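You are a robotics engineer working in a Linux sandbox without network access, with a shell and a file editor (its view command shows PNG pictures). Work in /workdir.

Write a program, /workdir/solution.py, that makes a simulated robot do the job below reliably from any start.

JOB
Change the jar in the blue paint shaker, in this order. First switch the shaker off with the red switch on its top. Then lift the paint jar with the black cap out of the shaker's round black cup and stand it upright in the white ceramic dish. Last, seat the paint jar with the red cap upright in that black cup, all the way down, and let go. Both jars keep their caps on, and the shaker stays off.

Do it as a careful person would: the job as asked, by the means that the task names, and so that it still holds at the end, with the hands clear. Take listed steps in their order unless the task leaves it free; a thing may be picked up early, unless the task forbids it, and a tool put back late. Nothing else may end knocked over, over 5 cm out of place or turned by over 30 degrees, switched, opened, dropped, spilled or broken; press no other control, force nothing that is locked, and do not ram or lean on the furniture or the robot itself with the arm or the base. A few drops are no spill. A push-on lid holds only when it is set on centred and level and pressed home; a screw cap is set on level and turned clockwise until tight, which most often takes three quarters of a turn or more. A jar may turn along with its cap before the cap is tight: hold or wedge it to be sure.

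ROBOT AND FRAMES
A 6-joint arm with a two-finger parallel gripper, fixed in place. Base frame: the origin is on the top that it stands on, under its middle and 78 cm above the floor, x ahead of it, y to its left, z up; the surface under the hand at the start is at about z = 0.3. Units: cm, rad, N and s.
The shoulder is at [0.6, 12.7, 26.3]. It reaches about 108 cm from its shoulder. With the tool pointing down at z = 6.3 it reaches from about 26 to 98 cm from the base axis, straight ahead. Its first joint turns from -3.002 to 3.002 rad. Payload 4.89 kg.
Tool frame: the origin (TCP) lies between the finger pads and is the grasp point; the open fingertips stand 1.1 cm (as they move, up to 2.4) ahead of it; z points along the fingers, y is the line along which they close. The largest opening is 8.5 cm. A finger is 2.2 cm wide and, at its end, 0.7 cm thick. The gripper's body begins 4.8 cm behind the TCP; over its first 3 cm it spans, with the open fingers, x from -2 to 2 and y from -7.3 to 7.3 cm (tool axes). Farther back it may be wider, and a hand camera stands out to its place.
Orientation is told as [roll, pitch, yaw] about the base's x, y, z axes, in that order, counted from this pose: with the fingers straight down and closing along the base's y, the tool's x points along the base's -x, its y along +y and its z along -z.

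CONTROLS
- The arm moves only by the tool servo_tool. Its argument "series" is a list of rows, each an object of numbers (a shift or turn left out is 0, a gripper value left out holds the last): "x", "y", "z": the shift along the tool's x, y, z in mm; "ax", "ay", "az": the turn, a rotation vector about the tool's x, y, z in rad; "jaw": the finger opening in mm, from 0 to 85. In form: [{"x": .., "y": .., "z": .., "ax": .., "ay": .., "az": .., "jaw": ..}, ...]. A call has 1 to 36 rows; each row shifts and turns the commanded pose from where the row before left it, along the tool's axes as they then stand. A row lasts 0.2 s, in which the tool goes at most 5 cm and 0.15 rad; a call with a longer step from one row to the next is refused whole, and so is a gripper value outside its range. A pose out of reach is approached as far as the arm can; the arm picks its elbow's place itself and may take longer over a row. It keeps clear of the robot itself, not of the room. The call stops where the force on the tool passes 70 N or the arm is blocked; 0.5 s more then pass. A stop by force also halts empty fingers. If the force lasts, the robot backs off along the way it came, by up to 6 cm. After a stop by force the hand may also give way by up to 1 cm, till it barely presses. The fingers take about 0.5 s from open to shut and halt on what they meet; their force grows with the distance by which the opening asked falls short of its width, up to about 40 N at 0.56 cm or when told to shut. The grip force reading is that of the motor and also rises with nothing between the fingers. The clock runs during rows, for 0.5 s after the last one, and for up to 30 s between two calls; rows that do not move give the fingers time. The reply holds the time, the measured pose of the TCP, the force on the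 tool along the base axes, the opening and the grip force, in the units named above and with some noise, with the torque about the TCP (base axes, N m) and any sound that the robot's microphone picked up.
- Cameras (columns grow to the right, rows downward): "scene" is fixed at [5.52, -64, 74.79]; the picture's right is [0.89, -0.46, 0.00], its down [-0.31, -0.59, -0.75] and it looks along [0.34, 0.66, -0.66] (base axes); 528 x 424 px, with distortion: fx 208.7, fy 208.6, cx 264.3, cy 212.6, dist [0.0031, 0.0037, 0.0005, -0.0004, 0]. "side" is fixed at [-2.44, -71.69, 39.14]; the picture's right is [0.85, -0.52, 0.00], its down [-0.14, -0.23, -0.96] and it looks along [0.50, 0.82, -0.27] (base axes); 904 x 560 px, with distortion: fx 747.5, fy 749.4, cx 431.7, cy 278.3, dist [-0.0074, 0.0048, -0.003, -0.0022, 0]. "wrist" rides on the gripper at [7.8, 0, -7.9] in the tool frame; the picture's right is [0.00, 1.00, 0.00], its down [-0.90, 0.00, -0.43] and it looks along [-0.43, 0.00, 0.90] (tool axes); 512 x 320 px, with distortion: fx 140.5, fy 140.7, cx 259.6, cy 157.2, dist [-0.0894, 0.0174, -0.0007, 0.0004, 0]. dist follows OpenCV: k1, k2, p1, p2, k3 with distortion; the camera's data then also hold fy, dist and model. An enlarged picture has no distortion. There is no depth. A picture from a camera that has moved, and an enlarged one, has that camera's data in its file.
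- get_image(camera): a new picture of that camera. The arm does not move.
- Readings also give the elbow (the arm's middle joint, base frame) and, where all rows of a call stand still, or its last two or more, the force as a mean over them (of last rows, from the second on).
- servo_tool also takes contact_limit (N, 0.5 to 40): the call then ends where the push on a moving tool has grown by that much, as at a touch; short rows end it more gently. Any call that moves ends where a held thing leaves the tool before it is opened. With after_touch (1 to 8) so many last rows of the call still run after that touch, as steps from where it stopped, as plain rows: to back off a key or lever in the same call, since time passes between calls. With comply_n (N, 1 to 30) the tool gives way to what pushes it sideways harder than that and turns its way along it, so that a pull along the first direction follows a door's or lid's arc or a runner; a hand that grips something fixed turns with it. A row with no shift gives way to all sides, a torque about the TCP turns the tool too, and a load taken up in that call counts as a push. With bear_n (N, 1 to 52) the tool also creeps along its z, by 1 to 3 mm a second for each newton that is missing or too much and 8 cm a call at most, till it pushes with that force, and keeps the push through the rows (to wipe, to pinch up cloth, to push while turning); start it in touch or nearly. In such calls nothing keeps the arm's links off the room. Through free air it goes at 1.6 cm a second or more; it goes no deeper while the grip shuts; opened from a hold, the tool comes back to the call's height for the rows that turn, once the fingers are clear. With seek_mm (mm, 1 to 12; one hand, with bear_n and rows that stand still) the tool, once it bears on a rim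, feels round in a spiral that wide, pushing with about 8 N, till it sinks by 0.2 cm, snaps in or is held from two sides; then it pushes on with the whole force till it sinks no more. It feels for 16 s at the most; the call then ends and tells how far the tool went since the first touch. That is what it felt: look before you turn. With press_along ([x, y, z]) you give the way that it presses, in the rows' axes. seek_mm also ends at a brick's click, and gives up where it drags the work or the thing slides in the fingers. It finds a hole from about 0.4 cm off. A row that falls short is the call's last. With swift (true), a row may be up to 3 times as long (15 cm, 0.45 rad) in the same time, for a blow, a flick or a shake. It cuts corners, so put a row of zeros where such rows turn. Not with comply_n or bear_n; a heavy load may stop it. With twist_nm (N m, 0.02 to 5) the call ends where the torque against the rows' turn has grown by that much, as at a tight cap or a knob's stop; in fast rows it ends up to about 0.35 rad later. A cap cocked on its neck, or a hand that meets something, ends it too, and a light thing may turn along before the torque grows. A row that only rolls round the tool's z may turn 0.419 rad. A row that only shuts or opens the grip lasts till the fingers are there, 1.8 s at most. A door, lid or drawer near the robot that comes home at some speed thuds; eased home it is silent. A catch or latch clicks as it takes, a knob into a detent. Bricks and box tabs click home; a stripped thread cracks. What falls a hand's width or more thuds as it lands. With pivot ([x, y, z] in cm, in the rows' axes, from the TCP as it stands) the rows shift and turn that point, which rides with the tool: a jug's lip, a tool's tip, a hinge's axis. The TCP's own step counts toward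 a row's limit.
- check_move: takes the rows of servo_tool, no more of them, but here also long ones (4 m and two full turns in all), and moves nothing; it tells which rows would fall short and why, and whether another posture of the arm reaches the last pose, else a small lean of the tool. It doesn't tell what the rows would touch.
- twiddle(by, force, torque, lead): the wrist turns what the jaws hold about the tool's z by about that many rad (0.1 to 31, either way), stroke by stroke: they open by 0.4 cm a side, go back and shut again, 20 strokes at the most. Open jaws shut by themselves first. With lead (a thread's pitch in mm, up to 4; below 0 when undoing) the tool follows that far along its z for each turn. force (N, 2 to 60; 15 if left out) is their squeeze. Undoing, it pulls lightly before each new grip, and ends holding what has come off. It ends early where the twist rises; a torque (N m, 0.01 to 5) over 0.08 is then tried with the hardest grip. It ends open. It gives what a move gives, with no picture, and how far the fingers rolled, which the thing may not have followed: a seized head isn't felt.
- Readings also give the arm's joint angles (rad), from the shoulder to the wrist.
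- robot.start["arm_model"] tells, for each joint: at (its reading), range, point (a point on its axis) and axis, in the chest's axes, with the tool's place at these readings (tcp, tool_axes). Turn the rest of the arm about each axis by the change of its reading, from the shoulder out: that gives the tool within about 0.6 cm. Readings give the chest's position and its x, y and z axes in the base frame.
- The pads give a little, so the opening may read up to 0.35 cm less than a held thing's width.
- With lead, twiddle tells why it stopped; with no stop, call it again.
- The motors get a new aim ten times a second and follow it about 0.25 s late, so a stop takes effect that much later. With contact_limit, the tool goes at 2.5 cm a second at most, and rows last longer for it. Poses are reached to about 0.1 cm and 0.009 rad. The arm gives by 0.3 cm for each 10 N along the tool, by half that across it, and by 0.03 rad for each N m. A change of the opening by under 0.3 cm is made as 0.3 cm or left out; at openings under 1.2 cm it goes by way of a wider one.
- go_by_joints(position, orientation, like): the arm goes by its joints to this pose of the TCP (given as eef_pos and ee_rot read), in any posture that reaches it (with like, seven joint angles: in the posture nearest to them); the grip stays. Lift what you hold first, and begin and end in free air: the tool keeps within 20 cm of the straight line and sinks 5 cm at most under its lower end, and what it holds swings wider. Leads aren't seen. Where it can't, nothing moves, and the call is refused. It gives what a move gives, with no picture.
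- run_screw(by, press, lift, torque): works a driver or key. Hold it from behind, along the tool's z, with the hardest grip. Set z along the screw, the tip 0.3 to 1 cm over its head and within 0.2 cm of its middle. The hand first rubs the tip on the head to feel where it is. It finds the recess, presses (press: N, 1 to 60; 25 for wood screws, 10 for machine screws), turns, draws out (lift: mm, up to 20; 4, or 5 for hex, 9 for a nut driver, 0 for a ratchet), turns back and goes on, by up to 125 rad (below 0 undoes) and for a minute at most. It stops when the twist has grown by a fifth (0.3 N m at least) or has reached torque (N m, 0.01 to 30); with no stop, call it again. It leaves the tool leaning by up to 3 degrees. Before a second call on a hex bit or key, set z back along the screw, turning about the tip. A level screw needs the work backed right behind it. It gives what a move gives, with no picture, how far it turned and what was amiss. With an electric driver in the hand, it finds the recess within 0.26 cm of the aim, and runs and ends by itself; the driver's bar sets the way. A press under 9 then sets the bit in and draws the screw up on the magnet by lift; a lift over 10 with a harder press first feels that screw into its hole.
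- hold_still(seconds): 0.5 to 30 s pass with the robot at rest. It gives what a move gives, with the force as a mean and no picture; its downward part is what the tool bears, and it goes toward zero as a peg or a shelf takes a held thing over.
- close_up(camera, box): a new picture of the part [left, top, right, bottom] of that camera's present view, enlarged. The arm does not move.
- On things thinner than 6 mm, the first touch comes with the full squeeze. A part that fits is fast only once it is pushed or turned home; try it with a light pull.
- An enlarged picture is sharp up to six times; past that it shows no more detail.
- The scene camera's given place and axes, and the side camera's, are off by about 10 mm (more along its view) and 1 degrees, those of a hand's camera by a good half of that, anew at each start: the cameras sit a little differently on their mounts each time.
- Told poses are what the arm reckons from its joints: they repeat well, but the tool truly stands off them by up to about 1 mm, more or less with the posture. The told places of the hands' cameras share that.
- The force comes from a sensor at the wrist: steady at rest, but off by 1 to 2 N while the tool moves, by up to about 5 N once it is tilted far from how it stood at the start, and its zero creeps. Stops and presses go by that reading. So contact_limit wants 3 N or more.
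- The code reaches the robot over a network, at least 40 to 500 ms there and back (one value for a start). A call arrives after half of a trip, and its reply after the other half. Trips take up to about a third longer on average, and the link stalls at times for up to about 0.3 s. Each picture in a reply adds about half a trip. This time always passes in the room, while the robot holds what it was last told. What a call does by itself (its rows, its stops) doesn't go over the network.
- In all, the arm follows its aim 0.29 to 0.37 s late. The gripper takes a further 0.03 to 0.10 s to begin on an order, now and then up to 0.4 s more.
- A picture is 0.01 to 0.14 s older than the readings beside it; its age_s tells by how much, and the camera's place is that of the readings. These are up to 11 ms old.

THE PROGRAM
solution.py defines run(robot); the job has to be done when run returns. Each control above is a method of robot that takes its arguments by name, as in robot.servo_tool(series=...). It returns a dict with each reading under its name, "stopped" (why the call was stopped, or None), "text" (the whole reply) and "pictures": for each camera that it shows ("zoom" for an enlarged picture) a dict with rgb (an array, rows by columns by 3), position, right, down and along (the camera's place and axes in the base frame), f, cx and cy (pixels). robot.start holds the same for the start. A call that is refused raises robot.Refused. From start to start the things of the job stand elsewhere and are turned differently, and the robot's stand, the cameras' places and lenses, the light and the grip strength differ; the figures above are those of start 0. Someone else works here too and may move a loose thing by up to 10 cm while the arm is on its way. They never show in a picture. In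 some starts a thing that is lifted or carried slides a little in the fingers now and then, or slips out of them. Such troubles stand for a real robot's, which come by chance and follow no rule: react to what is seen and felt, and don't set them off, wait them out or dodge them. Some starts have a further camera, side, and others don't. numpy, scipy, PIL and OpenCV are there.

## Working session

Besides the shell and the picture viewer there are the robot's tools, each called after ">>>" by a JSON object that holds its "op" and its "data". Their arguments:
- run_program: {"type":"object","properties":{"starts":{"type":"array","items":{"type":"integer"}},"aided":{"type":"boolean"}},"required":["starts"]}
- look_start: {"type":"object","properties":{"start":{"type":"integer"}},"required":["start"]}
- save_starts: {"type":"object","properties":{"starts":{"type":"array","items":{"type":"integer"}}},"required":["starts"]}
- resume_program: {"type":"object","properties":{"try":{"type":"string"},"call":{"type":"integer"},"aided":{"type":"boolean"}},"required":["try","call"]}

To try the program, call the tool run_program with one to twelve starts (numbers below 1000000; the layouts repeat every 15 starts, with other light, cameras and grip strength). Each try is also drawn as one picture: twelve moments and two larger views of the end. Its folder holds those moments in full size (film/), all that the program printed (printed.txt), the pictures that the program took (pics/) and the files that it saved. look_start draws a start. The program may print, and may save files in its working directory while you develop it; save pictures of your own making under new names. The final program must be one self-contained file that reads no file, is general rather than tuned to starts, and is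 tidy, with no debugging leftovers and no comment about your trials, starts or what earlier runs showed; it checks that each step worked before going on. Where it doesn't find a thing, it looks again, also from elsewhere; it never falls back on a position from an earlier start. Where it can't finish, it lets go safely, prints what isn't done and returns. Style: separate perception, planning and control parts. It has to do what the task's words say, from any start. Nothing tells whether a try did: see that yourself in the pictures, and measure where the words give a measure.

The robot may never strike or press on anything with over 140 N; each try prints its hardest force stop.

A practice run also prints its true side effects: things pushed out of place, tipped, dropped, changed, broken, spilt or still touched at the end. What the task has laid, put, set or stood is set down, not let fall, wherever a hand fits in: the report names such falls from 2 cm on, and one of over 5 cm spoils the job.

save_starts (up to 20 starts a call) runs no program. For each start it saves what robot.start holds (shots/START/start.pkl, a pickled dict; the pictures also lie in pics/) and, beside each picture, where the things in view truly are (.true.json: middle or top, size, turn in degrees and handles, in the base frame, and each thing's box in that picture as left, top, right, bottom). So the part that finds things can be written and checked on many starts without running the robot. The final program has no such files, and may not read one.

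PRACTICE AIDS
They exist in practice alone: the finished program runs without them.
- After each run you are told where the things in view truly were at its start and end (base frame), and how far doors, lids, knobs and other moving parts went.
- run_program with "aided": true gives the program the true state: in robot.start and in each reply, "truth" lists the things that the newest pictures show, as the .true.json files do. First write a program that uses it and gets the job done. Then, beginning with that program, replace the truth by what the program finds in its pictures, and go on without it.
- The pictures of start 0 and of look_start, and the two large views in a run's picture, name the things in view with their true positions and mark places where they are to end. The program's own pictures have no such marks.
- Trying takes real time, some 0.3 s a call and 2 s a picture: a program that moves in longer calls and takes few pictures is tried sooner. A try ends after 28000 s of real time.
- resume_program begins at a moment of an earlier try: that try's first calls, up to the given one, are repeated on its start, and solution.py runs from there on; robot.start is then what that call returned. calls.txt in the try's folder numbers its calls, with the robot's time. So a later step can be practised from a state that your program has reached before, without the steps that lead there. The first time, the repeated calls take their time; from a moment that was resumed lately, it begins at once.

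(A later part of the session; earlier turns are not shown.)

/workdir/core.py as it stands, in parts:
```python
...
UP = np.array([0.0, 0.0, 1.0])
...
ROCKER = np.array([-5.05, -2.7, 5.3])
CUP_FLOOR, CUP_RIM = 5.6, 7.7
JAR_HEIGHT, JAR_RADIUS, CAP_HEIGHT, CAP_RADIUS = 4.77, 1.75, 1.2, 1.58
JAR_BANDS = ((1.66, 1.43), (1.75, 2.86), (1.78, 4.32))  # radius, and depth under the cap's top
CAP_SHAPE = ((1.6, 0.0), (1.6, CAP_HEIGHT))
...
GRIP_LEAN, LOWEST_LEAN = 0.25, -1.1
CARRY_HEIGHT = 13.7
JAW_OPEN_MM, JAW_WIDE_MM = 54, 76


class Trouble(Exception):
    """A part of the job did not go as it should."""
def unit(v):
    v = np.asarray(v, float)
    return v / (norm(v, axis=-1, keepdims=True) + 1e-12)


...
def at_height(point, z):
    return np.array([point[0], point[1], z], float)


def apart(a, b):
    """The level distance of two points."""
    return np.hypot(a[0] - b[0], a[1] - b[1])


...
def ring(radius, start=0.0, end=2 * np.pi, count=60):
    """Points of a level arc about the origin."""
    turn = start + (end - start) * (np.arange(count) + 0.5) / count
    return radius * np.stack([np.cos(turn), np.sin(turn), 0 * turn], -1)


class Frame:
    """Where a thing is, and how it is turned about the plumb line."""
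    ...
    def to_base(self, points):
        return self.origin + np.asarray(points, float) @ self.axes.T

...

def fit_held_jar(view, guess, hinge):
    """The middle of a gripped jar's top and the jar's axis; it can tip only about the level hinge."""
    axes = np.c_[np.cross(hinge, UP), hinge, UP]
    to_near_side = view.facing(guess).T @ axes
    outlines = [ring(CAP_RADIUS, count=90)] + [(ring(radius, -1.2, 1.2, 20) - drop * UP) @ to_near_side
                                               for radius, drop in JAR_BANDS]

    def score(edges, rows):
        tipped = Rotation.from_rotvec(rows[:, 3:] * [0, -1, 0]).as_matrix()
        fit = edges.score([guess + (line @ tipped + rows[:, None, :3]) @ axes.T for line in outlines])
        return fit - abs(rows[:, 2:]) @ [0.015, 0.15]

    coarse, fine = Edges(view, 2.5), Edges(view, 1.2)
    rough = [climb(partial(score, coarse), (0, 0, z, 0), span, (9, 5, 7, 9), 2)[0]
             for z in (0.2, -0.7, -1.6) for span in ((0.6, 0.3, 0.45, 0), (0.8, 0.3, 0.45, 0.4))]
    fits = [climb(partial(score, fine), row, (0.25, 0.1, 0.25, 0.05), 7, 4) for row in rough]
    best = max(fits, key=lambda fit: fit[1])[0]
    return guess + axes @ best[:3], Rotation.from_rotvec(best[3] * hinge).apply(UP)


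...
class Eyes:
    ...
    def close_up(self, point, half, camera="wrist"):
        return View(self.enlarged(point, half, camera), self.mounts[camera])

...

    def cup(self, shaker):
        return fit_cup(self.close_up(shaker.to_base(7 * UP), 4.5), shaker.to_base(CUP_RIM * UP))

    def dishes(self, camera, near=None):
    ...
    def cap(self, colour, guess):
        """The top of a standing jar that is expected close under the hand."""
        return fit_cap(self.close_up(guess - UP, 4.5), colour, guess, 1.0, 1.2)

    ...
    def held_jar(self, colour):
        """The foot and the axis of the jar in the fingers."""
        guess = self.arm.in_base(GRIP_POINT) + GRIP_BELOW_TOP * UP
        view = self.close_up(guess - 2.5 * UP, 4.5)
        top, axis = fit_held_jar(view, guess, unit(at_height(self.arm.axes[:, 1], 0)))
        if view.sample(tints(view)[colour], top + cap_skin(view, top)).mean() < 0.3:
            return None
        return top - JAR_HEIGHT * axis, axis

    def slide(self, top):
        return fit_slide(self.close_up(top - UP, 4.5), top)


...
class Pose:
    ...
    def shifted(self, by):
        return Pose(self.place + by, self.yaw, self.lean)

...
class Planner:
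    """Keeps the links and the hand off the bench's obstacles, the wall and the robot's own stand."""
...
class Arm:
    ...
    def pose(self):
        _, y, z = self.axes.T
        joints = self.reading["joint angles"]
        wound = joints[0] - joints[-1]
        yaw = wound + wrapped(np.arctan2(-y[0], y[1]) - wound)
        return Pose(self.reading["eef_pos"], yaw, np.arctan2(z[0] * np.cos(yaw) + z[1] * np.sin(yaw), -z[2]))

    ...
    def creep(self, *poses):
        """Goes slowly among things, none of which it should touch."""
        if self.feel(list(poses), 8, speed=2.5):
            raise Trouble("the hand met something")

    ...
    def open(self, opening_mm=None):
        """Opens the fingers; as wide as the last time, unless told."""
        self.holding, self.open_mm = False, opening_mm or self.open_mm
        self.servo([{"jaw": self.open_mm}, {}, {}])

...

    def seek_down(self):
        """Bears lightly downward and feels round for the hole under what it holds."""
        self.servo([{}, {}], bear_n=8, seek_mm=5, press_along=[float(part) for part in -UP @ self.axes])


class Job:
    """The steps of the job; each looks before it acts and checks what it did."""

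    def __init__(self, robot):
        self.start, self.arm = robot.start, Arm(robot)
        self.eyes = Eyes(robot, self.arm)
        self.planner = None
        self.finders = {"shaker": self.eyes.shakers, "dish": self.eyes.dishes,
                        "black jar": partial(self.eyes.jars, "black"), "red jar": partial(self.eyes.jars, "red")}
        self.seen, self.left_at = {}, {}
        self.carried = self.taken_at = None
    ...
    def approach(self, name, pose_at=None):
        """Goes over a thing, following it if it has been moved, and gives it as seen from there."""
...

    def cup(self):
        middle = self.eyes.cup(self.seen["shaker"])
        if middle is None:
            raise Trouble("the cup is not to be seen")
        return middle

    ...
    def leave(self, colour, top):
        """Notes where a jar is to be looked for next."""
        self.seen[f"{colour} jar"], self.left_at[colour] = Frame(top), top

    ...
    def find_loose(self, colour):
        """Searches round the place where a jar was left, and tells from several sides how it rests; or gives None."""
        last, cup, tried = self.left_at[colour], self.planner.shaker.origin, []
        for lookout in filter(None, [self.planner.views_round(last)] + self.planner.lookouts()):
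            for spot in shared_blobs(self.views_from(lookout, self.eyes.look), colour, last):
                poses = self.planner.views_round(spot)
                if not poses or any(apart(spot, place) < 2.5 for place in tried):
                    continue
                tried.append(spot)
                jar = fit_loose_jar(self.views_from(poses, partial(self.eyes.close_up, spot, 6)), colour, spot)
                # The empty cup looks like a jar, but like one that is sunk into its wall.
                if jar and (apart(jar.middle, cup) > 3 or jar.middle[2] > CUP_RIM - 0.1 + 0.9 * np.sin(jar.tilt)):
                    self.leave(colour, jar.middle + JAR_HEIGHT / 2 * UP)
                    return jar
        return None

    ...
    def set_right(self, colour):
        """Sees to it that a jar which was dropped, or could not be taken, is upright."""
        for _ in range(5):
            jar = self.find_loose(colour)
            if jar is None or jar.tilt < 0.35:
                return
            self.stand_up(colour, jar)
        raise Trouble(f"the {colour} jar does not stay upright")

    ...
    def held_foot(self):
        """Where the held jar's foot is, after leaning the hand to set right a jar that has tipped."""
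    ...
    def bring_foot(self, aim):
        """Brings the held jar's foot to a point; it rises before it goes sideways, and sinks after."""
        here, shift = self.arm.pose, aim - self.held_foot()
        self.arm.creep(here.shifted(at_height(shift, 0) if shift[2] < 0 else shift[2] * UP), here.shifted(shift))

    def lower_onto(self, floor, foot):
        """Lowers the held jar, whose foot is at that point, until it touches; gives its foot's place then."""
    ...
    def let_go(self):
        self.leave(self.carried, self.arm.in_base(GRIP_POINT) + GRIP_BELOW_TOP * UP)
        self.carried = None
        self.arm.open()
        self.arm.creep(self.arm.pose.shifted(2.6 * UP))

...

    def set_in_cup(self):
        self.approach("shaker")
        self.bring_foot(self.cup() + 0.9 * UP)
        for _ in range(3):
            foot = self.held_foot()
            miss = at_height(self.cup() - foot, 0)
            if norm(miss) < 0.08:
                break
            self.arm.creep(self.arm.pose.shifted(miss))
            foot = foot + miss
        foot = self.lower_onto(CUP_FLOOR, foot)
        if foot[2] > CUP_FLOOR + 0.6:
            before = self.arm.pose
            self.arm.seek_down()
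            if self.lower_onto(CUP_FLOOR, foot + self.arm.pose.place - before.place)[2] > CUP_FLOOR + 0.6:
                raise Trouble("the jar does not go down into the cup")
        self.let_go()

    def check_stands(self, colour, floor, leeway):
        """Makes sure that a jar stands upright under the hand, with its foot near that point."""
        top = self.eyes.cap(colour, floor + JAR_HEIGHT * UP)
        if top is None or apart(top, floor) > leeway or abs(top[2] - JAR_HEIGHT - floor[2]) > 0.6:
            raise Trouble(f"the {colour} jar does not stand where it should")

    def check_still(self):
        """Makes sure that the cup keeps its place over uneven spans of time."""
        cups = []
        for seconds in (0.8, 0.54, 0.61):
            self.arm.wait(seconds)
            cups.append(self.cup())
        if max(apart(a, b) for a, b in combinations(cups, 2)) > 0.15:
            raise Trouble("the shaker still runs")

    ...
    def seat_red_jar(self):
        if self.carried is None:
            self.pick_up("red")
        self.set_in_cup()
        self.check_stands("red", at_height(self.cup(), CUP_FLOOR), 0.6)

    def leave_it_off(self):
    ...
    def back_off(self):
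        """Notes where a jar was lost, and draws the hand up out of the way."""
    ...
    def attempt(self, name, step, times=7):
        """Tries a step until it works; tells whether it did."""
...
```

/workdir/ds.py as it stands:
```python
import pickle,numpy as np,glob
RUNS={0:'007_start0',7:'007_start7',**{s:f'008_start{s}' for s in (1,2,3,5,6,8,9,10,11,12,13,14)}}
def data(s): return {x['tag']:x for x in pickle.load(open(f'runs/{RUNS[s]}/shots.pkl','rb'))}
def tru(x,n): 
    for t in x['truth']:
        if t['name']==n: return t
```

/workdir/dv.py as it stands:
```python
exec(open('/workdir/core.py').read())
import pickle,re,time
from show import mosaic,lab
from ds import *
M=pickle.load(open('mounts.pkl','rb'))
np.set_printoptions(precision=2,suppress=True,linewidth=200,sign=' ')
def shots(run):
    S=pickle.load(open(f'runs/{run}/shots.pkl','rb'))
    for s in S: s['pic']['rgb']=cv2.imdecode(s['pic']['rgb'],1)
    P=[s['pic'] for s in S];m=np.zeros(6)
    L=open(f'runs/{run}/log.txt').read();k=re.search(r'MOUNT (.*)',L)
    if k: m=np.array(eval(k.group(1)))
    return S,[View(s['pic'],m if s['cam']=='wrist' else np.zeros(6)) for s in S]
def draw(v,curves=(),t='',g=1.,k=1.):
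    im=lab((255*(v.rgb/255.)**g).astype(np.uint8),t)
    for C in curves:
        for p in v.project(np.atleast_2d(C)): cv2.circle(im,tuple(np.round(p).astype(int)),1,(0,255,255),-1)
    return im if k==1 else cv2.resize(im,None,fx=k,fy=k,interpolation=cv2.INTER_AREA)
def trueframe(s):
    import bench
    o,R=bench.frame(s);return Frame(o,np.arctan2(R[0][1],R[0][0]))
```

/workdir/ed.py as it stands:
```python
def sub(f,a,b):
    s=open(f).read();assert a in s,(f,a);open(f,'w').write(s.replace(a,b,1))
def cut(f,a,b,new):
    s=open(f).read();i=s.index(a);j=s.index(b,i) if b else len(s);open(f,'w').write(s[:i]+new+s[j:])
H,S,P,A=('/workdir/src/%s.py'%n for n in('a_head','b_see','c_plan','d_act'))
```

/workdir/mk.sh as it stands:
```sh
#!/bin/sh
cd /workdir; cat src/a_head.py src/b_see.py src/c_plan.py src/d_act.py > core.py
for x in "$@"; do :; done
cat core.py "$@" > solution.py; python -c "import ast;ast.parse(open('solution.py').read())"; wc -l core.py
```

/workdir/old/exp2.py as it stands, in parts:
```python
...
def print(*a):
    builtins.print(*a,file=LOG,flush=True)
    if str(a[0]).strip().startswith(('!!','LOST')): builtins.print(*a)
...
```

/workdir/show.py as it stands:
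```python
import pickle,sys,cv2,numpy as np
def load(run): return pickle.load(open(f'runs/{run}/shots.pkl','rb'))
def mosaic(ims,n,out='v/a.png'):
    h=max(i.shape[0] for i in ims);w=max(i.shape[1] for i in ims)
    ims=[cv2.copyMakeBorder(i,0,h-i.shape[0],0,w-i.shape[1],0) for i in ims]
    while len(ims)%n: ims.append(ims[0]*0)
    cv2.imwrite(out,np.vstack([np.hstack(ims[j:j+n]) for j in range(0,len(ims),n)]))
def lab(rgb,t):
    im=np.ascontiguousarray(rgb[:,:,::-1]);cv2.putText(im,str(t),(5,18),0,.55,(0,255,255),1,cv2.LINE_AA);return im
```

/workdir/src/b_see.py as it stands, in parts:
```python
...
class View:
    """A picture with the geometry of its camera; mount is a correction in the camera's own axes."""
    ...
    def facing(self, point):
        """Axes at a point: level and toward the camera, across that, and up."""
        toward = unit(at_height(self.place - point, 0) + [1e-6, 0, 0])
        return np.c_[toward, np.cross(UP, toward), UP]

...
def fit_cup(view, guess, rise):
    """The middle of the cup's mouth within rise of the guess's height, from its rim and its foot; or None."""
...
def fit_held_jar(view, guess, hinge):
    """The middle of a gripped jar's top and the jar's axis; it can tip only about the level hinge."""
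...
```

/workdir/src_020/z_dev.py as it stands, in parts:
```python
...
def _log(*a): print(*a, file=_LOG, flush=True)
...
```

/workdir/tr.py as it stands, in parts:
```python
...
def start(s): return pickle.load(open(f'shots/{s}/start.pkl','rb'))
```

```bash
cd /workdir; cat > t73.py <<'E'
from t64 import *
import dv,sys
for bands in [((1.66,1.43),(1.75,2.86),(1.78,4.32)),((1.64,1.41),(1.73,2.83),(1.76,4.28)),((1.65,1.42),(1.75,2.83),(1.75,4.25))]:
    dv.JAR_BANDS=bands;R=[]
    for c in C:
        if c['kind']!='held' or 'shaker well' not in c['T'] or 'red paint jar cap' not in c['hT']: continue
        p=fit_cup(c['v'],c['guess'],.7);A=c['v'].facing(p);top,ax=fit_held_jar(c['hv'],c['hguess'],unit(c['hinge']))
        tw=np.r_[c['T']['shaker well']['top'][:2],7.7];tj=(np.array(c['hT']['red paint jar']['centre'])+c['hT']['red paint jar cap']['centre'])/2;tj[2]=c['hT']['red paint jar cap']['foot_top_z'][1]
        ej=(top-tj)@A;ef=(top-JAR_HEIGHT*ax-tj+JAR_HEIGHT*UP)@A;ec=(p-tw)@A
        R.append(np.r_[ej-ec,(ef-ec)[0]])
    R=np.array(R);print(bands,R.mean(0),R.std(0),R.min(0),R.max(0))
E
python t73.py
```

```text
((1.66, 1.43), (1.75, 2.86), (1.78, 4.32)) [-0.04  0.02 -0.07 -0.08] [ 0.05  0.05  0.05  0.07] [-0.16 -0.08 -0.21 -0.2 ] [ 0.05  0.12  0.01  0.08]
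((1.64, 1.41), (1.73, 2.83), (1.76, 4.28)) [ 0.03  0.02 -0.03  0.  ] [ 0.06  0.05  0.06  0.07] [-0.09 -0.05 -0.16 -0.13] [ 0.15  0.12  0.09  0.13]
((1.65, 1.42), (1.75, 2.83), (1.75, 4.25)) [ 0.03  0.02 -0.02  0.03] [ 0.06  0.05  0.06  0.08] [-0.07 -0.05 -0.15 -0.1 ] [ 0.16  0.12  0.1   0.19]
```

```bash
cd /workdir; python - <<'E'
from ed import *
sub(H,"JAR_BANDS = ((1.66, 1.43), (1.75, 2.86), (1.78, 4.32))","JAR_BANDS = ((1.64, 1.41), (1.73, 2.83), (1.76, 4.28))")
sub(H,"CUP_FLOOR, CUP_RIM = 5.6, 7.7\n","CUP_FLOOR, CUP_RIM = 5.6, 7.7\nCUP_DEPTH = CUP_RIM - CUP_FLOOR\n")
sub(H,"JAW_OPEN_MM, JAW_WIDE_MM = 54, 76\n","JAW_OPEN_MM, JAW_WIDE_MM = 54, 76\nPROBES = 0.22 * np.array([[0, 0, 0], [1, 0, 0], [-1, 0, 0], [0, 1, 0], [0, -1, 0]])  # aims round the cup's middle\n")
sub(S,'''def fit_held_jar(view, guess, hinge):
    """The middle of a gripped jar's top and the jar's axis; it can tip only about the level hinge."""''','''def fit_tipped_jar(view, guess, hinge):
    """The middle of the top and the axis of a nearly upright jar, which may have tipped about a level hinge."""''')
sub(S,"top, axis = fit_held_jar(","top, axis = fit_tipped_jar(")
sub(S,'''    def cup(self, shaker):
        return fit_cup(self.close_up(shaker.to_base(7 * UP), 4.5), shaker.to_base(CUP_RIM * UP))
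''','''    def cup(self, shaker, rise):
        return fit_cup(self.close_up(shaker.to_base(7 * UP), 4.5), shaker.to_base(CUP_RIM * UP), rise)
''')
sub(S,'''    def slide(self, top):''','''    def tilt(self, top):
        """How far the jar with that top leans toward the wrist camera or away from it."""
        view = self.close_up(top - UP, 4.5)
        return np.arccos(fit_tipped_jar(view, top, view.facing(top)[:, 1])[1][2])

    def slide(self, top):''')
cut(A,"\n    def seek_down(self):","\n\nclass Job:","")
sub(A,'''    def cup(self):
        middle = self.eyes.cup(self.seen["shaker"])
''','''    def cup(self, rise=0.7):
        """The middle of the cup's mouth. Like a jar's, its distance is told by its size, so that their errors match."""
        middle = self.eyes.cup(self.seen["shaker"], rise)
''')
cut(A,"    def set_in_cup(self):","    def check_stands",'''    def line_up(self, offset):
        """Shifts the held jar over the cup's middle plus an offset; gives the cup floor's height and the jar's foot."""
        for _ in range(3):
            foot, mouth = self.held_foot(), self.cup()
            miss = at_height(mouth + offset - foot, 0)
            if norm(miss) < 0.08:
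                break
            self.arm.creep(self.arm.pose.shifted(miss))
            foot = foot + miss
        return mouth[2] - CUP_DEPTH, foot

    def set_in_cup(self):
        """Lowers the jar straight in; a push sideways would tip it in the fingers, so it rises again off the rim."""
        self.approach("shaker")
        self.bring_foot(self.cup() + 0.9 * UP)
        for offset in Frame(np.zeros(3), self.arm.pose.yaw).to_base(PROBES):
            floor, foot = self.line_up(offset)
            above = self.arm.pose
            if self.lower_onto(floor, foot)[2] < floor + 0.6:
                self.let_go()
                return
            self.arm.creep(above)
        raise Trouble("the jar does not go down into the cup")

''')
sub(A,'''        """Makes sure that a jar stands upright under the hand, with its foot near that point."""''','''        """Makes sure that a jar stands under the hand, with its foot near that point; gives its top."""''')
sub(A,'''            raise Trouble(f"the {colour} jar does not stand where it should")
''','''            raise Trouble(f"the {colour} jar does not stand where it should")
        return top
''')
sub(A,"            cups.append(self.cup())","            cups.append(self.cup(rise=0))")
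sub(A,'''        self.check_stands("red", at_height(self.cup(), CUP_FLOOR), 0.6)
''','''        if self.eyes.tilt(self.check_stands("red", self.cup() - CUP_DEPTH * UP, 0.5)) > 0.17:
            raise Trouble("the red jar is wedged askew in the cup")
''')
E
cat > src/z_res.py <<'E'


# ---- development only: goes on from a resumed moment
import os as _os
def _run(robot):
    first = _pk.load(open('/workdir/shots/%d/start.pkl' % _START, 'rb'))
    now = robot.start
    robot.start = first
    job = Job(robot)
    job.arm.reading = now
    job.eyes.mounts['wrist'] = np.array(_MOUNT)
    job.seen.update(_SEEN); job.planner = Planner(first, job.seen['shaker'])
    _go(job)
E
cat > src/z_r105.py <<'E'
_START, _MOUNT = 105, [-0.2244, -0.042, -0.6777, 0.0004, -0.0002, 0.0036]
_SEEN = {'shaker': Frame([75.68, 23.45, 0], np.radians(44.4)), 'dish': Frame([36.6, -21.7, .4]), 'black jar': Frame([36.3, -21.6, 5.2])}
def _go(job):
    job.leave('red', np.array([76.3, 23.0, 10.4]))
    top = job.eyes.cap('red', np.array([76.3, 23.0, 10.4])); print('tilt', job.eyes.tilt(top))
    try: job.check_stands("red", job.cup() - CUP_DEPTH * UP, 0.5)
    except Trouble as t: print(t)
    job.back_off()
    print(job.attempt('seat', job.seat_red_jar), job.attempt('off', job.leave_it_off))
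E
./mk.sh src/z_dev.py src/z_res.py src/z_r105.py; awk 'length>120{print FNR": "length}' core.py
```

```text
1356 core.py
```

>>> {"op": "save_starts", "data": {"starts": [105]}}

```text
shots/105: start.pkl, pics/000_scene.true.json, pics/000_wrist.true.json, pics/000_side.true.json
```

>>> {"op": "resume_program", "data": {"try": "021_start105", "call": 89, "aided": true}}

```text
start 105: the program ran to its end; ended at 335 s after 141 calls; force stops 0; side effects: none; picture: runs/026_start105/film.png
truly, at the start (base frame, cm): paint shaker switch middle [74.0, 17.9, 5.1], turned to 14.0 degrees (shut -14.0, open 14.0); black paint jar middle [75.9, 23.6, 7.8], turned 31.0 degrees; thinner dish middle [36.6, -21.7, 1.3], turned -142.0 degrees; red paint jar middle [53.7, -15.5, 2.5], turned -45.0 degrees; shaker well top [75.9, 23.5, 5.6], turned 33.0 degrees; red paint jar cap middle [53.7, -15.5, 4.5], turned -45.0 degrees; rinsing jar middle [75.0, -12.7, 4.3], turned -45.0 degrees; wax tin middle [59.1, -30.0, 0.8], turned -45.0 degrees; rear left wheel middle [41.2, -4.7, 2.5], turned to -0.0 degrees (shut 0.0, open 360.0); mixing cup middle [73.6, -28.3, 2.1], turned -45.0 degrees; pin drill middle [59.7, 4.8, 0.7], turned -45.0 degrees; boom turntable middle [73.2, 3.2, 3.0], turned -45.0 degrees; stirring stick middle [83.7, -2.3, 6.8], turned -41.0 degrees; boom middle [65.7, 10.7, 4.9], turned to 0.0 degrees (shut 0.0, open 45.0); stirring stick middle [84.7, -3.0, 6.6], turned -45.0 degrees; stirring stick middle [85.3, -4.0, 6.8], turned -49.0 degrees
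truly, at the end (base frame, cm): paint shaker switch middle [73.9, 18.4, 5.1], turned to -14.0 degrees (shut -14.0, open 14.0); black paint jar middle [36.3, -21.6, 2.6], turned -104.0 degrees; thinner dish middle [36.6, -21.7, 1.2], turned -142.0 degrees; red paint jar middle [76.3, 23.8, 7.8], turned 170.0 degrees; shaker well top [76.2, 23.9, 5.6], turned 27.0 degrees; red paint jar cap middle [76.3, 23.8, 9.8], turned 170.0 degrees; shaker cup middle [76.2, 23.9, 6.1], turned to 86835.8 degrees (shut 0.0, open 360.0); paint shaker middle [74.7, 22.7, 2.4], turned -49.0 degrees; bench lamp plug middle [90.0, 22.2, 15.0], turned -45.0 degrees; paint shaker plug middle [73.0, 39.1, 15.0], turned -45.0 degrees; paint shaker cord middle [72.6, 36.3, 3.7]; bench lamp cord middle [89.6, 18.9, 3.6]; model ladder middle [70.2, 14.4, 0.5], turned -44.0 degrees; boom middle [65.7, 10.7, 4.9], turned to 0.0 degrees (shut 0.0, open 45.0); boom extension middle [62.6, 13.8, 5.0], slid to 0.0 (shut 0.0, open 15.0); model ladder middle [69.0, 12.5, 0.5], turned -43.0 degrees
truly, parts that move: paint shaker switch turns from -14 (shut) to 14 (open) degrees: 14 at the start, -14 to 14 on the way, -14 at the end; rear left wheel turns from 0 (shut) to 360 (open) degrees: -0 at the start, -0 to -0 on the way, -0 at the end; boom turns from 0 (shut) to 45 (open) degrees: 0 at the start, 0 to 0 on the way, 0 at the end; shaker cup turns from 0 (shut) to 360 (open) degrees: 86825 at the start, 86800.4 to 86835.8 on the way, 86835.8 at the end; boom extension slides from 0 (shut) to 150 (open) mm: 0 at the start, 0 to 0 on the way, 0 at the end; rear right wheel turns from 0 (shut) to 360 (open) degrees: -0 at the start, -0 to -0 on the way, -0 at the end
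tilt 0.32629583333330053
the red jar does not stand where it should
Trying to seat: the fingers did not close on the jar.
True True
```

```bash
cd /workdir; grep -v "pose_over\|sightings\|^# views_from\|^# travel" runs/026_start105/log.txt | cut -c1-175 | grep -v "servo [0-9]*  t" | head -120
```

```text
# leave red [76.3 23.  10.4]
    fit_cap V0 red [76.3 23.  10.4] 1 1.2 -> [76.41 22.79 10.62]
    fit_tipped_jar V1 [76.41 22.79 10.62] [ 0.65  0.76 -0.  ] -> ([76.24 22.97 10.12], [ 0.24 -0.21  0.95])
# cup
    fit_cup V2 [75.68 23.45  7.7 ] 0.7 -> [75.66 23.43  7.48]
# check_stands red [75.66 23.43  5.38] 0.5
    fit_cap V3 red [75.66 23.43 10.15] 1 1.2 -> [76.2  22.97 10.44]
!! TROUBLE the red jar does not stand where it should
# back_off
# attempt seat .
# seat_red_jar
# pick_up red
# set_right red
# find_loose red
    fit_loose_jar (V7, V8, V9) red [76.3  22.56 10.2 ] -> .
    fit_loose_jar (V10, V11, V12) red [73.67 18.62  3.2 ] -> None
# approach red jar
    fit_cap V25 red [76.3 23.  10.4] 1 1.2 -> [76.33 21.64 11.51]
  [53] servo 4 8 t 214.2 [76.38, 21.4, 15.32] F [0.7, -1.1, -1.2] op 5.48 0.0   
    fit_cap V26 red [76.33 21.64 11.51] 1 1.2 -> [76.38 21.31 11.74]
  [55] servo 7 8 t 216.4 [76.41, 21.01, 12.09] F [0.9, -1.1, -0.3] op 5.48 0.1   
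    fit_cap V27 red [76.38 21.31 11.74] 1 1.2 -> [76.38 21.   11.49]
# lift red
!! TROUBLE the fingers did not close on the jar
# back_off
# seat_red_jar
# pick_up red
# set_right red
# find_loose red
    fit_loose_jar (V31, V32, V33) red [75.86 23.44  8.8 ] -> .
    fit_loose_jar (V34, V35, V36) red [73.24 19.06  3.2 ] -> None
# approach red jar
    fit_cap V49 red [76.33 21.64 11.51] 1 1.2 -> [75.9  23.91 10.2 ]
    fit_cap V50 red [75.9  23.91 10.2 ] 1 1.2 -> [75.88 23.95 10.21]
  [108] servo 3 8 t 303.8 [76.06, 23.75, 13.97] F [1.0, -0.9, 0.3] op 5.4 0.0   
    fit_cap V51 red [75.88 23.95 10.21] 1 1.2 -> [75.9  23.91 10.23]
  [110] servo 7 8 t 306.0 [76.01, 23.61, 10.61] F [1.7, -1.0, -0.1] op 5.4 0.1   
    fit_cap V52 red [75.9  23.91 10.23] 1 1.2 -> [75.86 23.99 10.1 ]
# lift red
  [113] servo 6 8 t 309.5 [76.01, 23.63, 13.25] F [1.0, -1.1, -1.5] op 3.25 34.4   
# set_in_cup
# approach shaker
    blobs V53 arr 5.5 [75.68 23.45  4.  ] 22 -> [[75.68 22.07  4.  ]]
    fit_shaker V54 [75.68 22.07  4.  ] (-0.225, 1.77) -> (F(75.70 23.87 41.8°), 0.48)
# cup
    fit_cup V55 [75.7  23.87  7.7 ] 0.7 -> [75.9  23.99  7.42]
# bring_foot [75.9  23.99  8.32]
# held_foot
    fit_tipped_jar V56 [75.6  23.44 14.47] [-0.66 -0.75  0.  ] -> ([75.39 23.63 14.19], [ 0.01 -0.01  1.  ])
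  [120] servo 4 8 t 315.4 [76.43, 23.51, 13.77] F [1.0, -1.1, 0.4] op 3.25 34.5   
# line_up [0. 0. 0.]
# held_foot
    fit_tipped_jar V57 [76.2  23.7  13.41] [-0.66 -0.75  0.  ] -> ([75.99 23.87 13.16], [ 0.01 -0.01  1.  ])
# cup
    fit_cup V58 [75.7  23.87  7.7 ] 0.7 -> [75.9  24.02  7.41]
  [123] servo 1 8 t 317.5 [76.43, 23.67, 13.73] F [1.0, -1.2, 0.1] op 3.25 34.2   
# held_foot
    fit_tipped_jar V59 [76.21 23.87 13.37] [-0.66 -0.75  0.  ] -> ([75.99 24.06 13.1 ], [ 0.01 -0.01  1.  ])
# cup
    fit_cup V60 [75.7  23.87  7.7 ] 0.7 -> [75.88 24.04  7.39]
  [126] servo 1 8 t 319.6 [76.35, 23.58, 13.7] F [1.5, -0.8, -0.9] op 3.25 34.1   
# held_foot
    fit_tipped_jar V61 [76.12 23.77 13.34] [-0.66 -0.75  0.  ] -> ([75.92 23.91 13.09], [ 0.01 -0.01  1.  ])
# cup
    fit_cup V62 [75.7  23.87  7.7 ] 0.7 -> [75.91 24.01  7.4 ]
# lower_onto 5.3 [75.87 23.95  8.32]
  [129] servo 16 5 t 324.5 [76.39, 23.57, 10.67] F [0.6, -0.7, 0.8] op 3.25 34.4 stopped in row 15: the force on the tool changed by as much as was asked; the commanded po  
# let_go
# leave red [76.17 23.77 10.31]
  [131] servo 6 8 t 328.0 [76.34, 23.62, 13.3] F [1.1, -1.5, -0.8] op 5.4 0.0   
# cup
    fit_cup V63 [75.7  23.87  7.7 ] 0.7 -> [75.92 23.97  7.5 ]
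# check_stands red [75.92 23.97  5.4 ] 0.5
    fit_cap V64 red [75.92 23.97 10.17] 1 1.2 -> [76.14 23.8  10.22]
    fit_tipped_jar V65 [76.14 23.8  10.22] [ 0.65  0.76 -0.  ] -> ([76.08 23.84 10.17], [ 0. -0.  1.])
# attempt off .
# leave_it_off
# check_still
  [135] hold_ 0  t 330.8 [76.35, 23.6, 13.27] F [1.0, -1.6, -0.8] op 5.4 0.1   
# cup
    fit_cup V66 [75.7  23.87  7.7 ] 0 -> [76.02 23.9   7.7 ]
  [137] hold_ 0  t 332.0 [76.35, 23.6, 13.27] F [1.0, -1.7, -0.8] op 5.4 0.0   
# cup
    fit_cup V67 [75.7  23.87  7.7 ] 0 -> [76.02 23.9   7.7 ]
  [139] hold_ 0  t 333.3 [76.35, 23.6, 13.27] F [1.1, -1.4, -0.9] op 5.4 0.1   
# cup
    fit_cup V68 [75.7  23.87  7.7 ] 0 -> [76.02 23.9   7.7 ]
```

```bash
cd /workdir; python - <<'E'
from ed import *
sub(H,"CARRY_HEIGHT = 13.7\n","CARRY_HEIGHT = 13.7\nUPRIGHT_WITHIN = 0.17\n")
sub(A,"            if jar is None or jar.tilt < 0.35:","            if jar is None or jar.tilt < UPRIGHT_WITHIN:")
sub(A,"0.5)) > 0.17:","0.5)) > UPRIGHT_WITHIN:")
sub(A,'''                # The empty cup looks like a jar, but like one that is sunk into its wall.
                if jar and (apart(jar.middle, cup) > 3 or jar.middle[2] > CUP_RIM - 0.1 + 0.9 * np.sin(jar.tilt)):
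''','''                if jar and not (colour == "black" and is_empty_cup(jar, cup)):
''')
sub(S,'''def fit_tipped_jar(''','''def is_empty_cup(jar, cup):
    """The empty cup looks like a black jar, but like one that is sunk into the cup's wall."""
    return apart(jar.middle, cup) < 3 and jar.middle[2] < CUP_RIM - 0.1 + 0.9 * np.sin(jar.tilt)


def fit_tipped_jar(''')
E
./mk.sh src/z_dev.py src/z_res.py src/z_r105.py
```

```text
1361 core.py
```

>>> {"op": "resume_program", "data": {"try": "021_start105", "call": 89, "aided": true}}

```text
start 105: the program ran to its end; ended at 237 s after 73 calls; force stops 0; side effects: none; picture: runs/027_start105/film.png
truly, at the start (base frame, cm): paint shaker switch middle [74.0, 17.9, 5.1], turned to 14.0 degrees (shut -14.0, open 14.0); black paint jar middle [75.9, 23.6, 7.8], turned 31.0 degrees; thinner dish middle [36.6, -21.7, 1.3], turned -142.0 degrees; red paint jar middle [53.7, -15.5, 2.5], turned -45.0 degrees; shaker well top [75.9, 23.5, 5.6], turned 33.0 degrees; red paint jar cap middle [53.7, -15.5, 4.5], turned -45.0 degrees; rinsing jar middle [75.0, -12.7, 4.3], turned -45.0 degrees; wax tin middle [59.1, -30.0, 0.8], turned -45.0 degrees; rear left wheel middle [41.2, -4.7, 2.5], turned to -0.0 degrees (shut 0.0, open 360.0); mixing cup middle [73.6, -28.3, 2.1], turned -45.0 degrees; pin drill middle [59.7, 4.8, 0.7], turned -45.0 degrees; boom turntable middle [73.2, 3.2, 3.0], turned -45.0 degrees; stirring stick middle [83.7, -2.3, 6.8], turned -41.0 degrees; boom middle [65.7, 10.7, 4.9], turned to 0.0 degrees (shut 0.0, open 45.0); stirring stick middle [84.7, -3.0, 6.6], turned -45.0 degrees; stirring stick middle [85.3, -4.0, 6.8], turned -49.0 degrees
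truly, at the end (base frame, cm): paint shaker switch middle [74.0, 17.9, 5.1], turned to -14.0 degrees (shut -14.0, open 14.0); black paint jar middle [36.3, -21.6, 2.6], turned -104.0 degrees; thinner dish middle [36.6, -21.7, 1.2], turned -142.0 degrees; red paint jar middle [75.9, 23.3, 7.8], turned 63.0 degrees; shaker well top [76.0, 23.4, 5.6], turned -2.0 degrees; red paint jar cap middle [75.9, 23.3, 9.8], turned 63.0 degrees; shaker cup middle [76.0, 23.4, 6.1], turned to 86802.8 degrees (shut 0.0, open 360.0); paint shaker middle [74.5, 22.2, 2.4], turned -45.0 degrees; bench lamp plug middle [90.0, 22.2, 15.0], turned -45.0 degrees; paint shaker plug middle [73.0, 39.1, 15.0], turned -45.0 degrees; paint shaker cord middle [72.2, 35.9, 3.7]; model ladder middle [70.2, 14.4, 0.5], turned -44.0 degrees; bench lamp cord middle [89.6, 18.9, 3.6]; boom middle [65.7, 10.7, 4.9], turned to 0.0 degrees (shut 0.0, open 45.0); boom extension middle [62.6, 13.8, 5.0], slid to 0.0 (shut 0.0, open 15.0); model ladder middle [69.0, 12.5, 0.5], turned -43.0 degrees
truly, parts that move: paint shaker switch turns from -14 (shut) to 14 (open) degrees: 14 at the start, -14 to 14 on the way, -14 at the end; rear left wheel turns from 0 (shut) to 360 (open) degrees: -0 at the start, -0 to -0 on the way, -0 at the end; boom turns from 0 (shut) to 45 (open) degrees: 0 at the start, 0 to 0 on the way, 0 at the end; shaker cup turns from 0 (shut) to 360 (open) degrees: 86800.4 at the start, 86799.3 to 86802.8 on the way, 86802.8 at the end; boom extension slides from 0 (shut) to 150 (open) mm: 0 at the start, 0 to 0 on the way, 0 at the end; bench lamp switch turns from -14 (shut) to 14 (open) degrees: 14 at the start, 14 to 14 on the way, 14 at the end
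tilt 0.2675833333333067
the red jar does not stand where it should
Trying to seat: the jar slipped out of the fingers.
True True
```

```bash
cd /workdir; grep -v "pose_over\|sightings\|^# views_from" runs/027_start105/log.txt | cut -c1-175 | sed -n 10,75p
```

```text
  [5] servo 3  t 134.5 [76.53, 22.81, 13.19] F [1.0, -0.4, -1.0] op 5.48 0.1   
  [6] servo 2  t 135.6 [76.53, 22.79, 14.92] F [0.5, -1.0, -0.8] op 5.48 0.0   
# attempt seat .
# seat_red_jar
# pick_up red
# set_right red
# find_loose red
# travel P(81.07 23.03 14.86 y0.69 l0.25)
  [7] servo 17  t 139.8 [81.04, 22.98, 14.85] F [0.7, -0.7, -0.8] op 5.48 0.1   
# travel P(77.89 19.57 14.86 y1.09 l0.25)
  [9] servo 6  t 141.8 [77.87, 19.65, 14.83] F [1.3, -0.8, -0.9] op 5.48 0.1   
# travel P(77.01 20.82 14.86 y1.89 l0.25)
  [11] servo 9  t 144.4 [76.99, 20.79, 14.87] F [0.8, -2.0, -0.4] op 5.48 0.2   
# travel P(81.07 22.57 14.86 y0.68 l0.25)
  [13] servo 13  t 148.0 [81.11, 22.56, 14.9] F [-0.1, -0.9, -0.3] op 5.48 0.1   
# travel P(77.87 19.13 14.86 y1.08 l0.25)
  [15] servo 6  t 150.0 [77.84, 19.17, 14.83] F [1.1, -0.5, -0.5] op 5.48 0.1   
# travel P(77.00 20.38 14.86 y1.88 l0.25)
  [17] servo 9  t 152.6 [76.99, 20.32, 14.84] F [1.3, -1.8, -0.2] op 5.48 0.2   
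    fit_loose_jar (V7, V8, V9) red [76.3  22.56 10.2 ] -> .
# leave red [75.85 23.52 10.33]
# stand_up red .
# travel P(76.27 22.44 14.82 y1.62 l0.36)
  [19] servo 5  t 158.2 [76.32, 22.42, 14.88] F [1.4, -2.0, -0.5] op 5.48 0.1   
  [20] servo 3  t 159.5 [76.31, 22.42, 14.86] F [1.4, -2.1, -0.6] op 5.48 0.1   
  [21] servo 9 8 t 162.0 [76.32, 22.43, 10.66] F [0.9, -1.2, 0.1] op 5.48 0.0   
# lift red
  [22] servo 3  t 163.6 [76.24, 22.41, 10.78] F [-1.2, -2.0, 2.7] op 3.28 34.5   
  [23] servo 6 8 t 165.5 [76.27, 22.45, 13.15] F [0.7, -1.3, -2.1] op 3.28 34.7   
  [24] servo 2  t 166.6 [76.28, 22.47, 14.86] F [0.4, -1.3, -1.9] op 3.28 34.6   
# travel P(49.81 -24.41 14.90 y-0.51 l-0.08)
  [25] servo 26  t 168.6 [78.05, 10.31, 14.91] F [1.0, -0.6, -0.5] op 0.0 25.1 stopped in row 7: the held thing left the tool; the commanded pose is now the measured one  
!! TROUBLE the jar slipped out of the fingers
# put_back
# back_off
# leave red [78.17 10.6   4.77]
  [26] hold_ 0  t 171.1 [78.05, 10.32, 14.9] F [0.7, -0.5, -0.9] op 0.0 25.4   
  [27] servo 3  t 172.8 [78.05, 10.32, 14.9] F [0.8, -0.5, -0.9] op 5.4 0.0   
# seat_red_jar
# pick_up red
# set_right red
# find_loose red
# travel P(75.88 10.61 14.86 y-0.01 l0.25)
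  [28] servo 12  t 176.2 [75.87, 10.54, 14.91] F [0.6, -0.3, -0.3] op 5.4 0.1   
# travel P(75.23 8.24 14.86 y1.59 l0.25)
  [30] servo 16  t 180.1 [75.21, 8.26, 14.84] F [1.0, -1.1, -0.8] op 5.4 0.2   
# travel P(81.90 11.23 14.86 y2.39 l0.25)
  [32] servo 9  t 182.8 [81.89, 11.26, 14.76] F [0.5, -1.0, 0.1] op 5.4 0.1   
# travel P(77.94 15.69 14.86 y0.41 l0.25)
  [34] servo 19  t 187.6 [77.96, 15.69, 14.97] F [1.2, -0.9, -0.3] op 5.4 0.1   
# travel P(77.39 13.12 14.86 y1.61 l0.25)
  [36] servo 12  t 190.8 [77.4, 13.12, 14.84] F [0.8, -0.8, -0.5] op 5.4 0.1   
# travel P(81.01 16.11 14.86 y2.41 l0.25)
  [38] servo 9  t 193.4 [80.99, 16.15, 14.82] F [1.0, -1.4, -1.2] op 5.4 0.1   
    fit_loose_jar (V13, V14, V15) red [77.3  15.41  4.6 ] -> .
# leave red [77.37 15.64  4.61]
# approach red jar
# travel P(77.61 15.45 14.86 y2.48 l0.25)
  [40] servo 2  t 200.7 [77.61, 15.45, 14.86] F [1.6, -0.9, -0.7] op 5.4 0.1   
    fit_cap V16 red [77.37 15.64  4.61] 1 1.2 -> [77.42 15.6   4.79]
  [42] servo 3  t 202.1 [77.62, 15.46, 14.85] F [1.8, -0.9, -0.8] op 5.4 0.0   
  [43] servo 13 8 t 205.3 [77.66, 15.36, 8.67] F [1.8, -1.3, 0.2] op 5.4 0.1   
    fit_cap V17 red [77.42 15.6   4.79] 1 1.2 -> [77.55 15.55  4.81]
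  [45] servo 8 8 t 207.8 [77.8, 15.4, 5.13] F [1.1, -0.9, 0.1] op 5.4 0.1   
    fit_cap V18 red [77.55 15.55  4.81] 1 1.2 -> [77.56 15.58  4.69]
# lift red
```

```bash
cd /workdir; cat > src/z_r105b.py <<'E'
_START, _MOUNT = 105, [-0.2244, -0.042, -0.6777, 0.0004, -0.0002, 0.0036]
_SEEN = {'shaker': Frame([75.68, 23.45, 0], np.radians(44.4)), 'dish': Frame([36.6, -21.7, .4]), 'black jar': Frame([36.3, -21.6, 5.2])}
def _go(job):
    job.carried, job.arm.holding, job.taken_at = 'red', True, job.arm.pose
    real, lg = job.cup, job.let_go
    job.let_go = lambda: job.arm.creep(job.arm.pose.shifted(3 * UP))
    for b in ([0, 0, 0], [0.4, 0, 0], [-0.4, 0, 0], [0, 0.4, 0], [0, -0.4, 0], [.3, .3, 0]):
        bias = Frame(np.zeros(3), job.arm.pose.yaw).to_base(b); _log('BIAS', b)
        job.cup = lambda rise=0.7: real(rise) + bias
        try: job.set_in_cup()
        except Trouble as t: print(b, t); job.back_off()
        if not job.arm.holding: break
E
./mk.sh src/z_dev.py src/z_res.py src/z_r105b.py
```

```text
1361 core.py
```

>>> {"op": "resume_program", "data": {"try": "021_start105", "call": 76, "aided": true}}

```text
start 105: the program ran to its end; ended at 181 s after 80 calls; force stops 0; side effects: paint red is still touched; paint red/cap is still touched; picture: runs/028_start105/film.png
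truly, at the start (base frame, cm): paint shaker switch middle [74.0, 17.9, 5.1], turned to 14.0 degrees (shut -14.0, open 14.0); black paint jar middle [75.9, 23.6, 7.8], turned 31.0 degrees; thinner dish middle [36.6, -21.7, 1.3], turned -142.0 degrees; red paint jar middle [53.7, -15.5, 2.5], turned -45.0 degrees; shaker well top [75.9, 23.5, 5.6], turned 33.0 degrees; red paint jar cap middle [53.7, -15.5, 4.5], turned -45.0 degrees; rinsing jar middle [75.0, -12.7, 4.3], turned -45.0 degrees; wax tin middle [59.1, -30.0, 0.8], turned -45.0 degrees; rear left wheel middle [41.2, -4.7, 2.5], turned to -0.0 degrees (shut 0.0, open 360.0); mixing cup middle [73.6, -28.3, 2.1], turned -45.0 degrees; pin drill middle [59.7, 4.8, 0.7], turned -45.0 degrees; boom turntable middle [73.2, 3.2, 3.0], turned -45.0 degrees; stirring stick middle [83.7, -2.3, 6.8], turned -41.0 degrees; boom middle [65.7, 10.7, 4.9], turned to 0.0 degrees (shut 0.0, open 45.0); stirring stick middle [84.7, -3.0, 6.6], turned -45.0 degrees; stirring stick middle [85.3, -4.0, 6.8], turned -49.0 degrees
truly, at the end (base frame, cm): paint shaker switch middle [74.0, 17.9, 5.1], turned to -14.0 degrees (shut -14.0, open 14.0); black paint jar middle [36.3, -21.6, 2.6], turned -104.0 degrees; thinner dish middle [36.6, -21.7, 1.2], turned -142.0 degrees; red paint jar middle [75.5, 23.5, 12.7], turned 105.0 degrees; shaker well top [75.9, 23.5, 5.6], turned 17.0 degrees; red paint jar cap middle [75.4, 23.5, 14.7], turned 105.0 degrees; shaker cup middle [75.9, 23.5, 6.1], turned to 86821.5 degrees (shut 0.0, open 360.0); paint shaker middle [74.5, 22.2, 2.4], turned -45.0 degrees; bench lamp plug middle [90.0, 22.2, 15.0], turned -45.0 degrees; paint shaker plug middle [73.0, 39.1, 15.0], turned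 -45.0 degrees; paint shaker cord middle [72.2, 35.9, 3.7]; model ladder middle [70.2, 14.4, 0.5], turned -44.0 degrees; bench lamp cord middle [89.6, 18.9, 3.6]; boom middle [65.7, 10.7, 4.9], turned to 0.0 degrees (shut 0.0, open 45.0); boom extension middle [62.6, 13.8, 5.0], slid to 0.0 (shut 0.0, open 15.0); model ladder middle [69.0, 12.5, 0.5], turned -43.0 degrees
truly, parts that move: paint shaker switch turns from -14 (shut) to 14 (open) degrees: 14 at the start, -14 to 14 on the way, -14 at the end; rear left wheel turns from 0 (shut) to 360 (open) degrees: -0 at the start, -0 to -0 on the way, -0 at the end; boom turns from 0 (shut) to 45 (open) degrees: 0 at the start, 0 to 0 on the way, 0 at the end; shaker cup turns from 0 (shut) to 360 (open) degrees: 69035.4 at the start, 69035.4 to 86823.9 on the way, 86821.5 at the end; boom extension slides from 0 (shut) to 150 (open) mm: 0 at the start, 0 to 0 on the way, 0 at the end; front left wheel turns from 0 (shut) to 360 (open) degrees: -0 at the start, -0 to -0 on the way, -0 at the end
```

```bash
cd /workdir; grep "BIAS\|line_up\|lower_onto\|servo [0-9]* 5 \|TROUBLE\|let_go\|fit_slide" runs/028_start105/log.txt | cut -c1-130; grep fit_tipped runs/028_start105/log.txt | sed 's/.*->//' | awk '{print}' | tail -8
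```

```text
BIAS [0, 0, 0]
# line_up [0. 0. 0.]
# lower_onto 5.31 [75.66 23.64  8.32]
  [12] servo 16 5 t 121.0 [76.08, 23.05, 10.41] F [0.6, -1.1, 0.9] op 3.35 35.2 stopped in row 15: the force on the tool changed b
BIAS [0.4, 0, 0]
# line_up [0. 0. 0.]
# lower_onto 5.31 [75.44 23.86  8.32]
  [25] servo 16 5 t 132.7 [75.99, 23.38, 12.48] F [0.9, -1.6, -0.1] op 3.2 34.7 stopped in row 8: the force on the tool changed by
    fit_slide V16 [75.54 23.87 11.92] -> 1.65
BIAS [-0.4, 0, 0]
# line_up [0. 0. 0.]
# lower_onto 5.29 [75.91 23.32  8.3 ]
  [42] servo 16 5 t 147.1 [76.37, 22.88, 12.44] F [1.2, -0.7, 0.5] op 3.2 34.8 stopped in row 8: the force on the tool changed by 
    fit_slide V27 [75.95 23.35 11.87] -> 1.61
BIAS [0, 0.4, 0]
# line_up [0. 0. 0.]
# lower_onto 5.29 [75.36 23.34  8.25]
  [56] servo 16 5 t 158.8 [75.82, 22.9, 12.5] F [1.8, -0.7, 0.0] op 3.2 35.1 stopped in row 7: the force on the tool changed by as
    fit_slide V36 [75.43 23.3  11.94] -> 1.7
BIAS [0, -0.4, 0]
# line_up [0. 0. 0.]
# lower_onto 5.27 [75.95 23.9   8.35]
  [67] servo 17 5 t 169.1 [76.4, 23.32, 12.48] F [0.8, -1.8, -0.6] op 3.2 34.9 stopped in row 8: the force on the tool changed by 
    fit_slide V43 [75.92 23.87 11.92] -> 1.63
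BIAS [0.3, 0.3, 0]
# line_up [0. 0. 0.]
# lower_onto 5.31 [75.22 23.6   8.29]
  [78] servo 16 5 t 178.3 [75.74, 23.17, 12.49] F [2.1, -1.5, -0.4] op 3.2 34.7 stopped in row 8: the force on the tool changed by
    fit_slide V50 [75.32 23.6  11.95] -> 1.77
 ([75.91 23.32 13.07], [0. 0. 1.])
 ([75.01 23.7  14.35], [0. 0. 1.])
 ([75.39 23.29 13.04], [-0.  0.  1.])
 ([75.35 23.36 13.02], [-0.  0.  1.])
 ([75.01 23.67 14.29], [0. 0. 1.])
 ([75.99 23.86 13.12], [ 0.01 -0.01  1.  ])
 ([75.09 23.69 14.28], [0. 0. 1.])
 ([75.21 23.62 13.06], [-0.  0.  1.])
```

```bash
cd /workdir; cat > t74.py <<'E'
from dv import *
S=pickle.load(open('runs/028_start105/shots.pkl','rb'));m=np.array([-0.2244, -0.042, -0.6777, 0.0004, -0.0002, 0.0036])
ims=[]
for n,top,sl in((16,[75.54,23.87,11.92],1.65),(27,[75.95,23.35,11.87],1.61),(36,[75.43,23.3,11.94],1.7),(43,[75.92,23.87,11.92],1.63)):
    p=S[n]['pic'];p['rgb']=cv2.imdecode(p['rgb'],1);v=View(p,m);top=np.array(top)
    print([t for t in S[n]['truth'] if t['name'] in('red paint jar cap','shaker well')])
    ims.append(draw(v,[top+ring(CAP_RADIUS),top-sl*UP+ring(CAP_RADIUS)],n,.6,1.5))
mosaic(ims,2)
E
python t74.py
```

```text
[{'name': 'shaker well', 'top': [75.9, 23.5, 5.6], 'size': [3.9, 3.9], 'yaw': 16.0}, {'name': 'red paint jar cap', 'centre': [75.7, 23.7, 11.6], 'size': [3.3, 3.3, 1.2], 'yaw': 105.0, 'tilt': 2, 'foot_top_z': [10.9, 12.2]}]
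[{'name': 'shaker well', 'top': [75.9, 23.5, 5.6], 'size': [3.9, 3.9], 'yaw': 18.0}, {'name': 'red paint jar cap', 'centre': [76.1, 23.3, 11.6], 'size': [3.3, 3.3, 1.2], 'yaw': 105.0, 'tilt': 2, 'foot_top_z': [10.9, 12.2]}]
[{'name': 'shaker well', 'top': [75.9, 23.5, 5.6], 'size': [3.9, 3.9], 'yaw': 18.0}, {'name': 'red paint jar cap', 'centre': [75.6, 23.2, 11.6], 'size': [3.3, 3.3, 1.2], 'yaw': 105.0, 'tilt': 2, 'foot_top_z': [11.0, 12.3]}]
[{'name': 'shaker well', 'top': [75.9, 23.5, 5.6], 'size': [3.9, 3.9], 'yaw': 16.0}, {'name': 'red paint jar cap', 'centre': [76.2, 23.7, 11.6], 'size': [3.3, 3.3, 1.2], 'yaw': 105.0, 'tilt': 1, 'foot_top_z': [11.0, 12.2]}]
```

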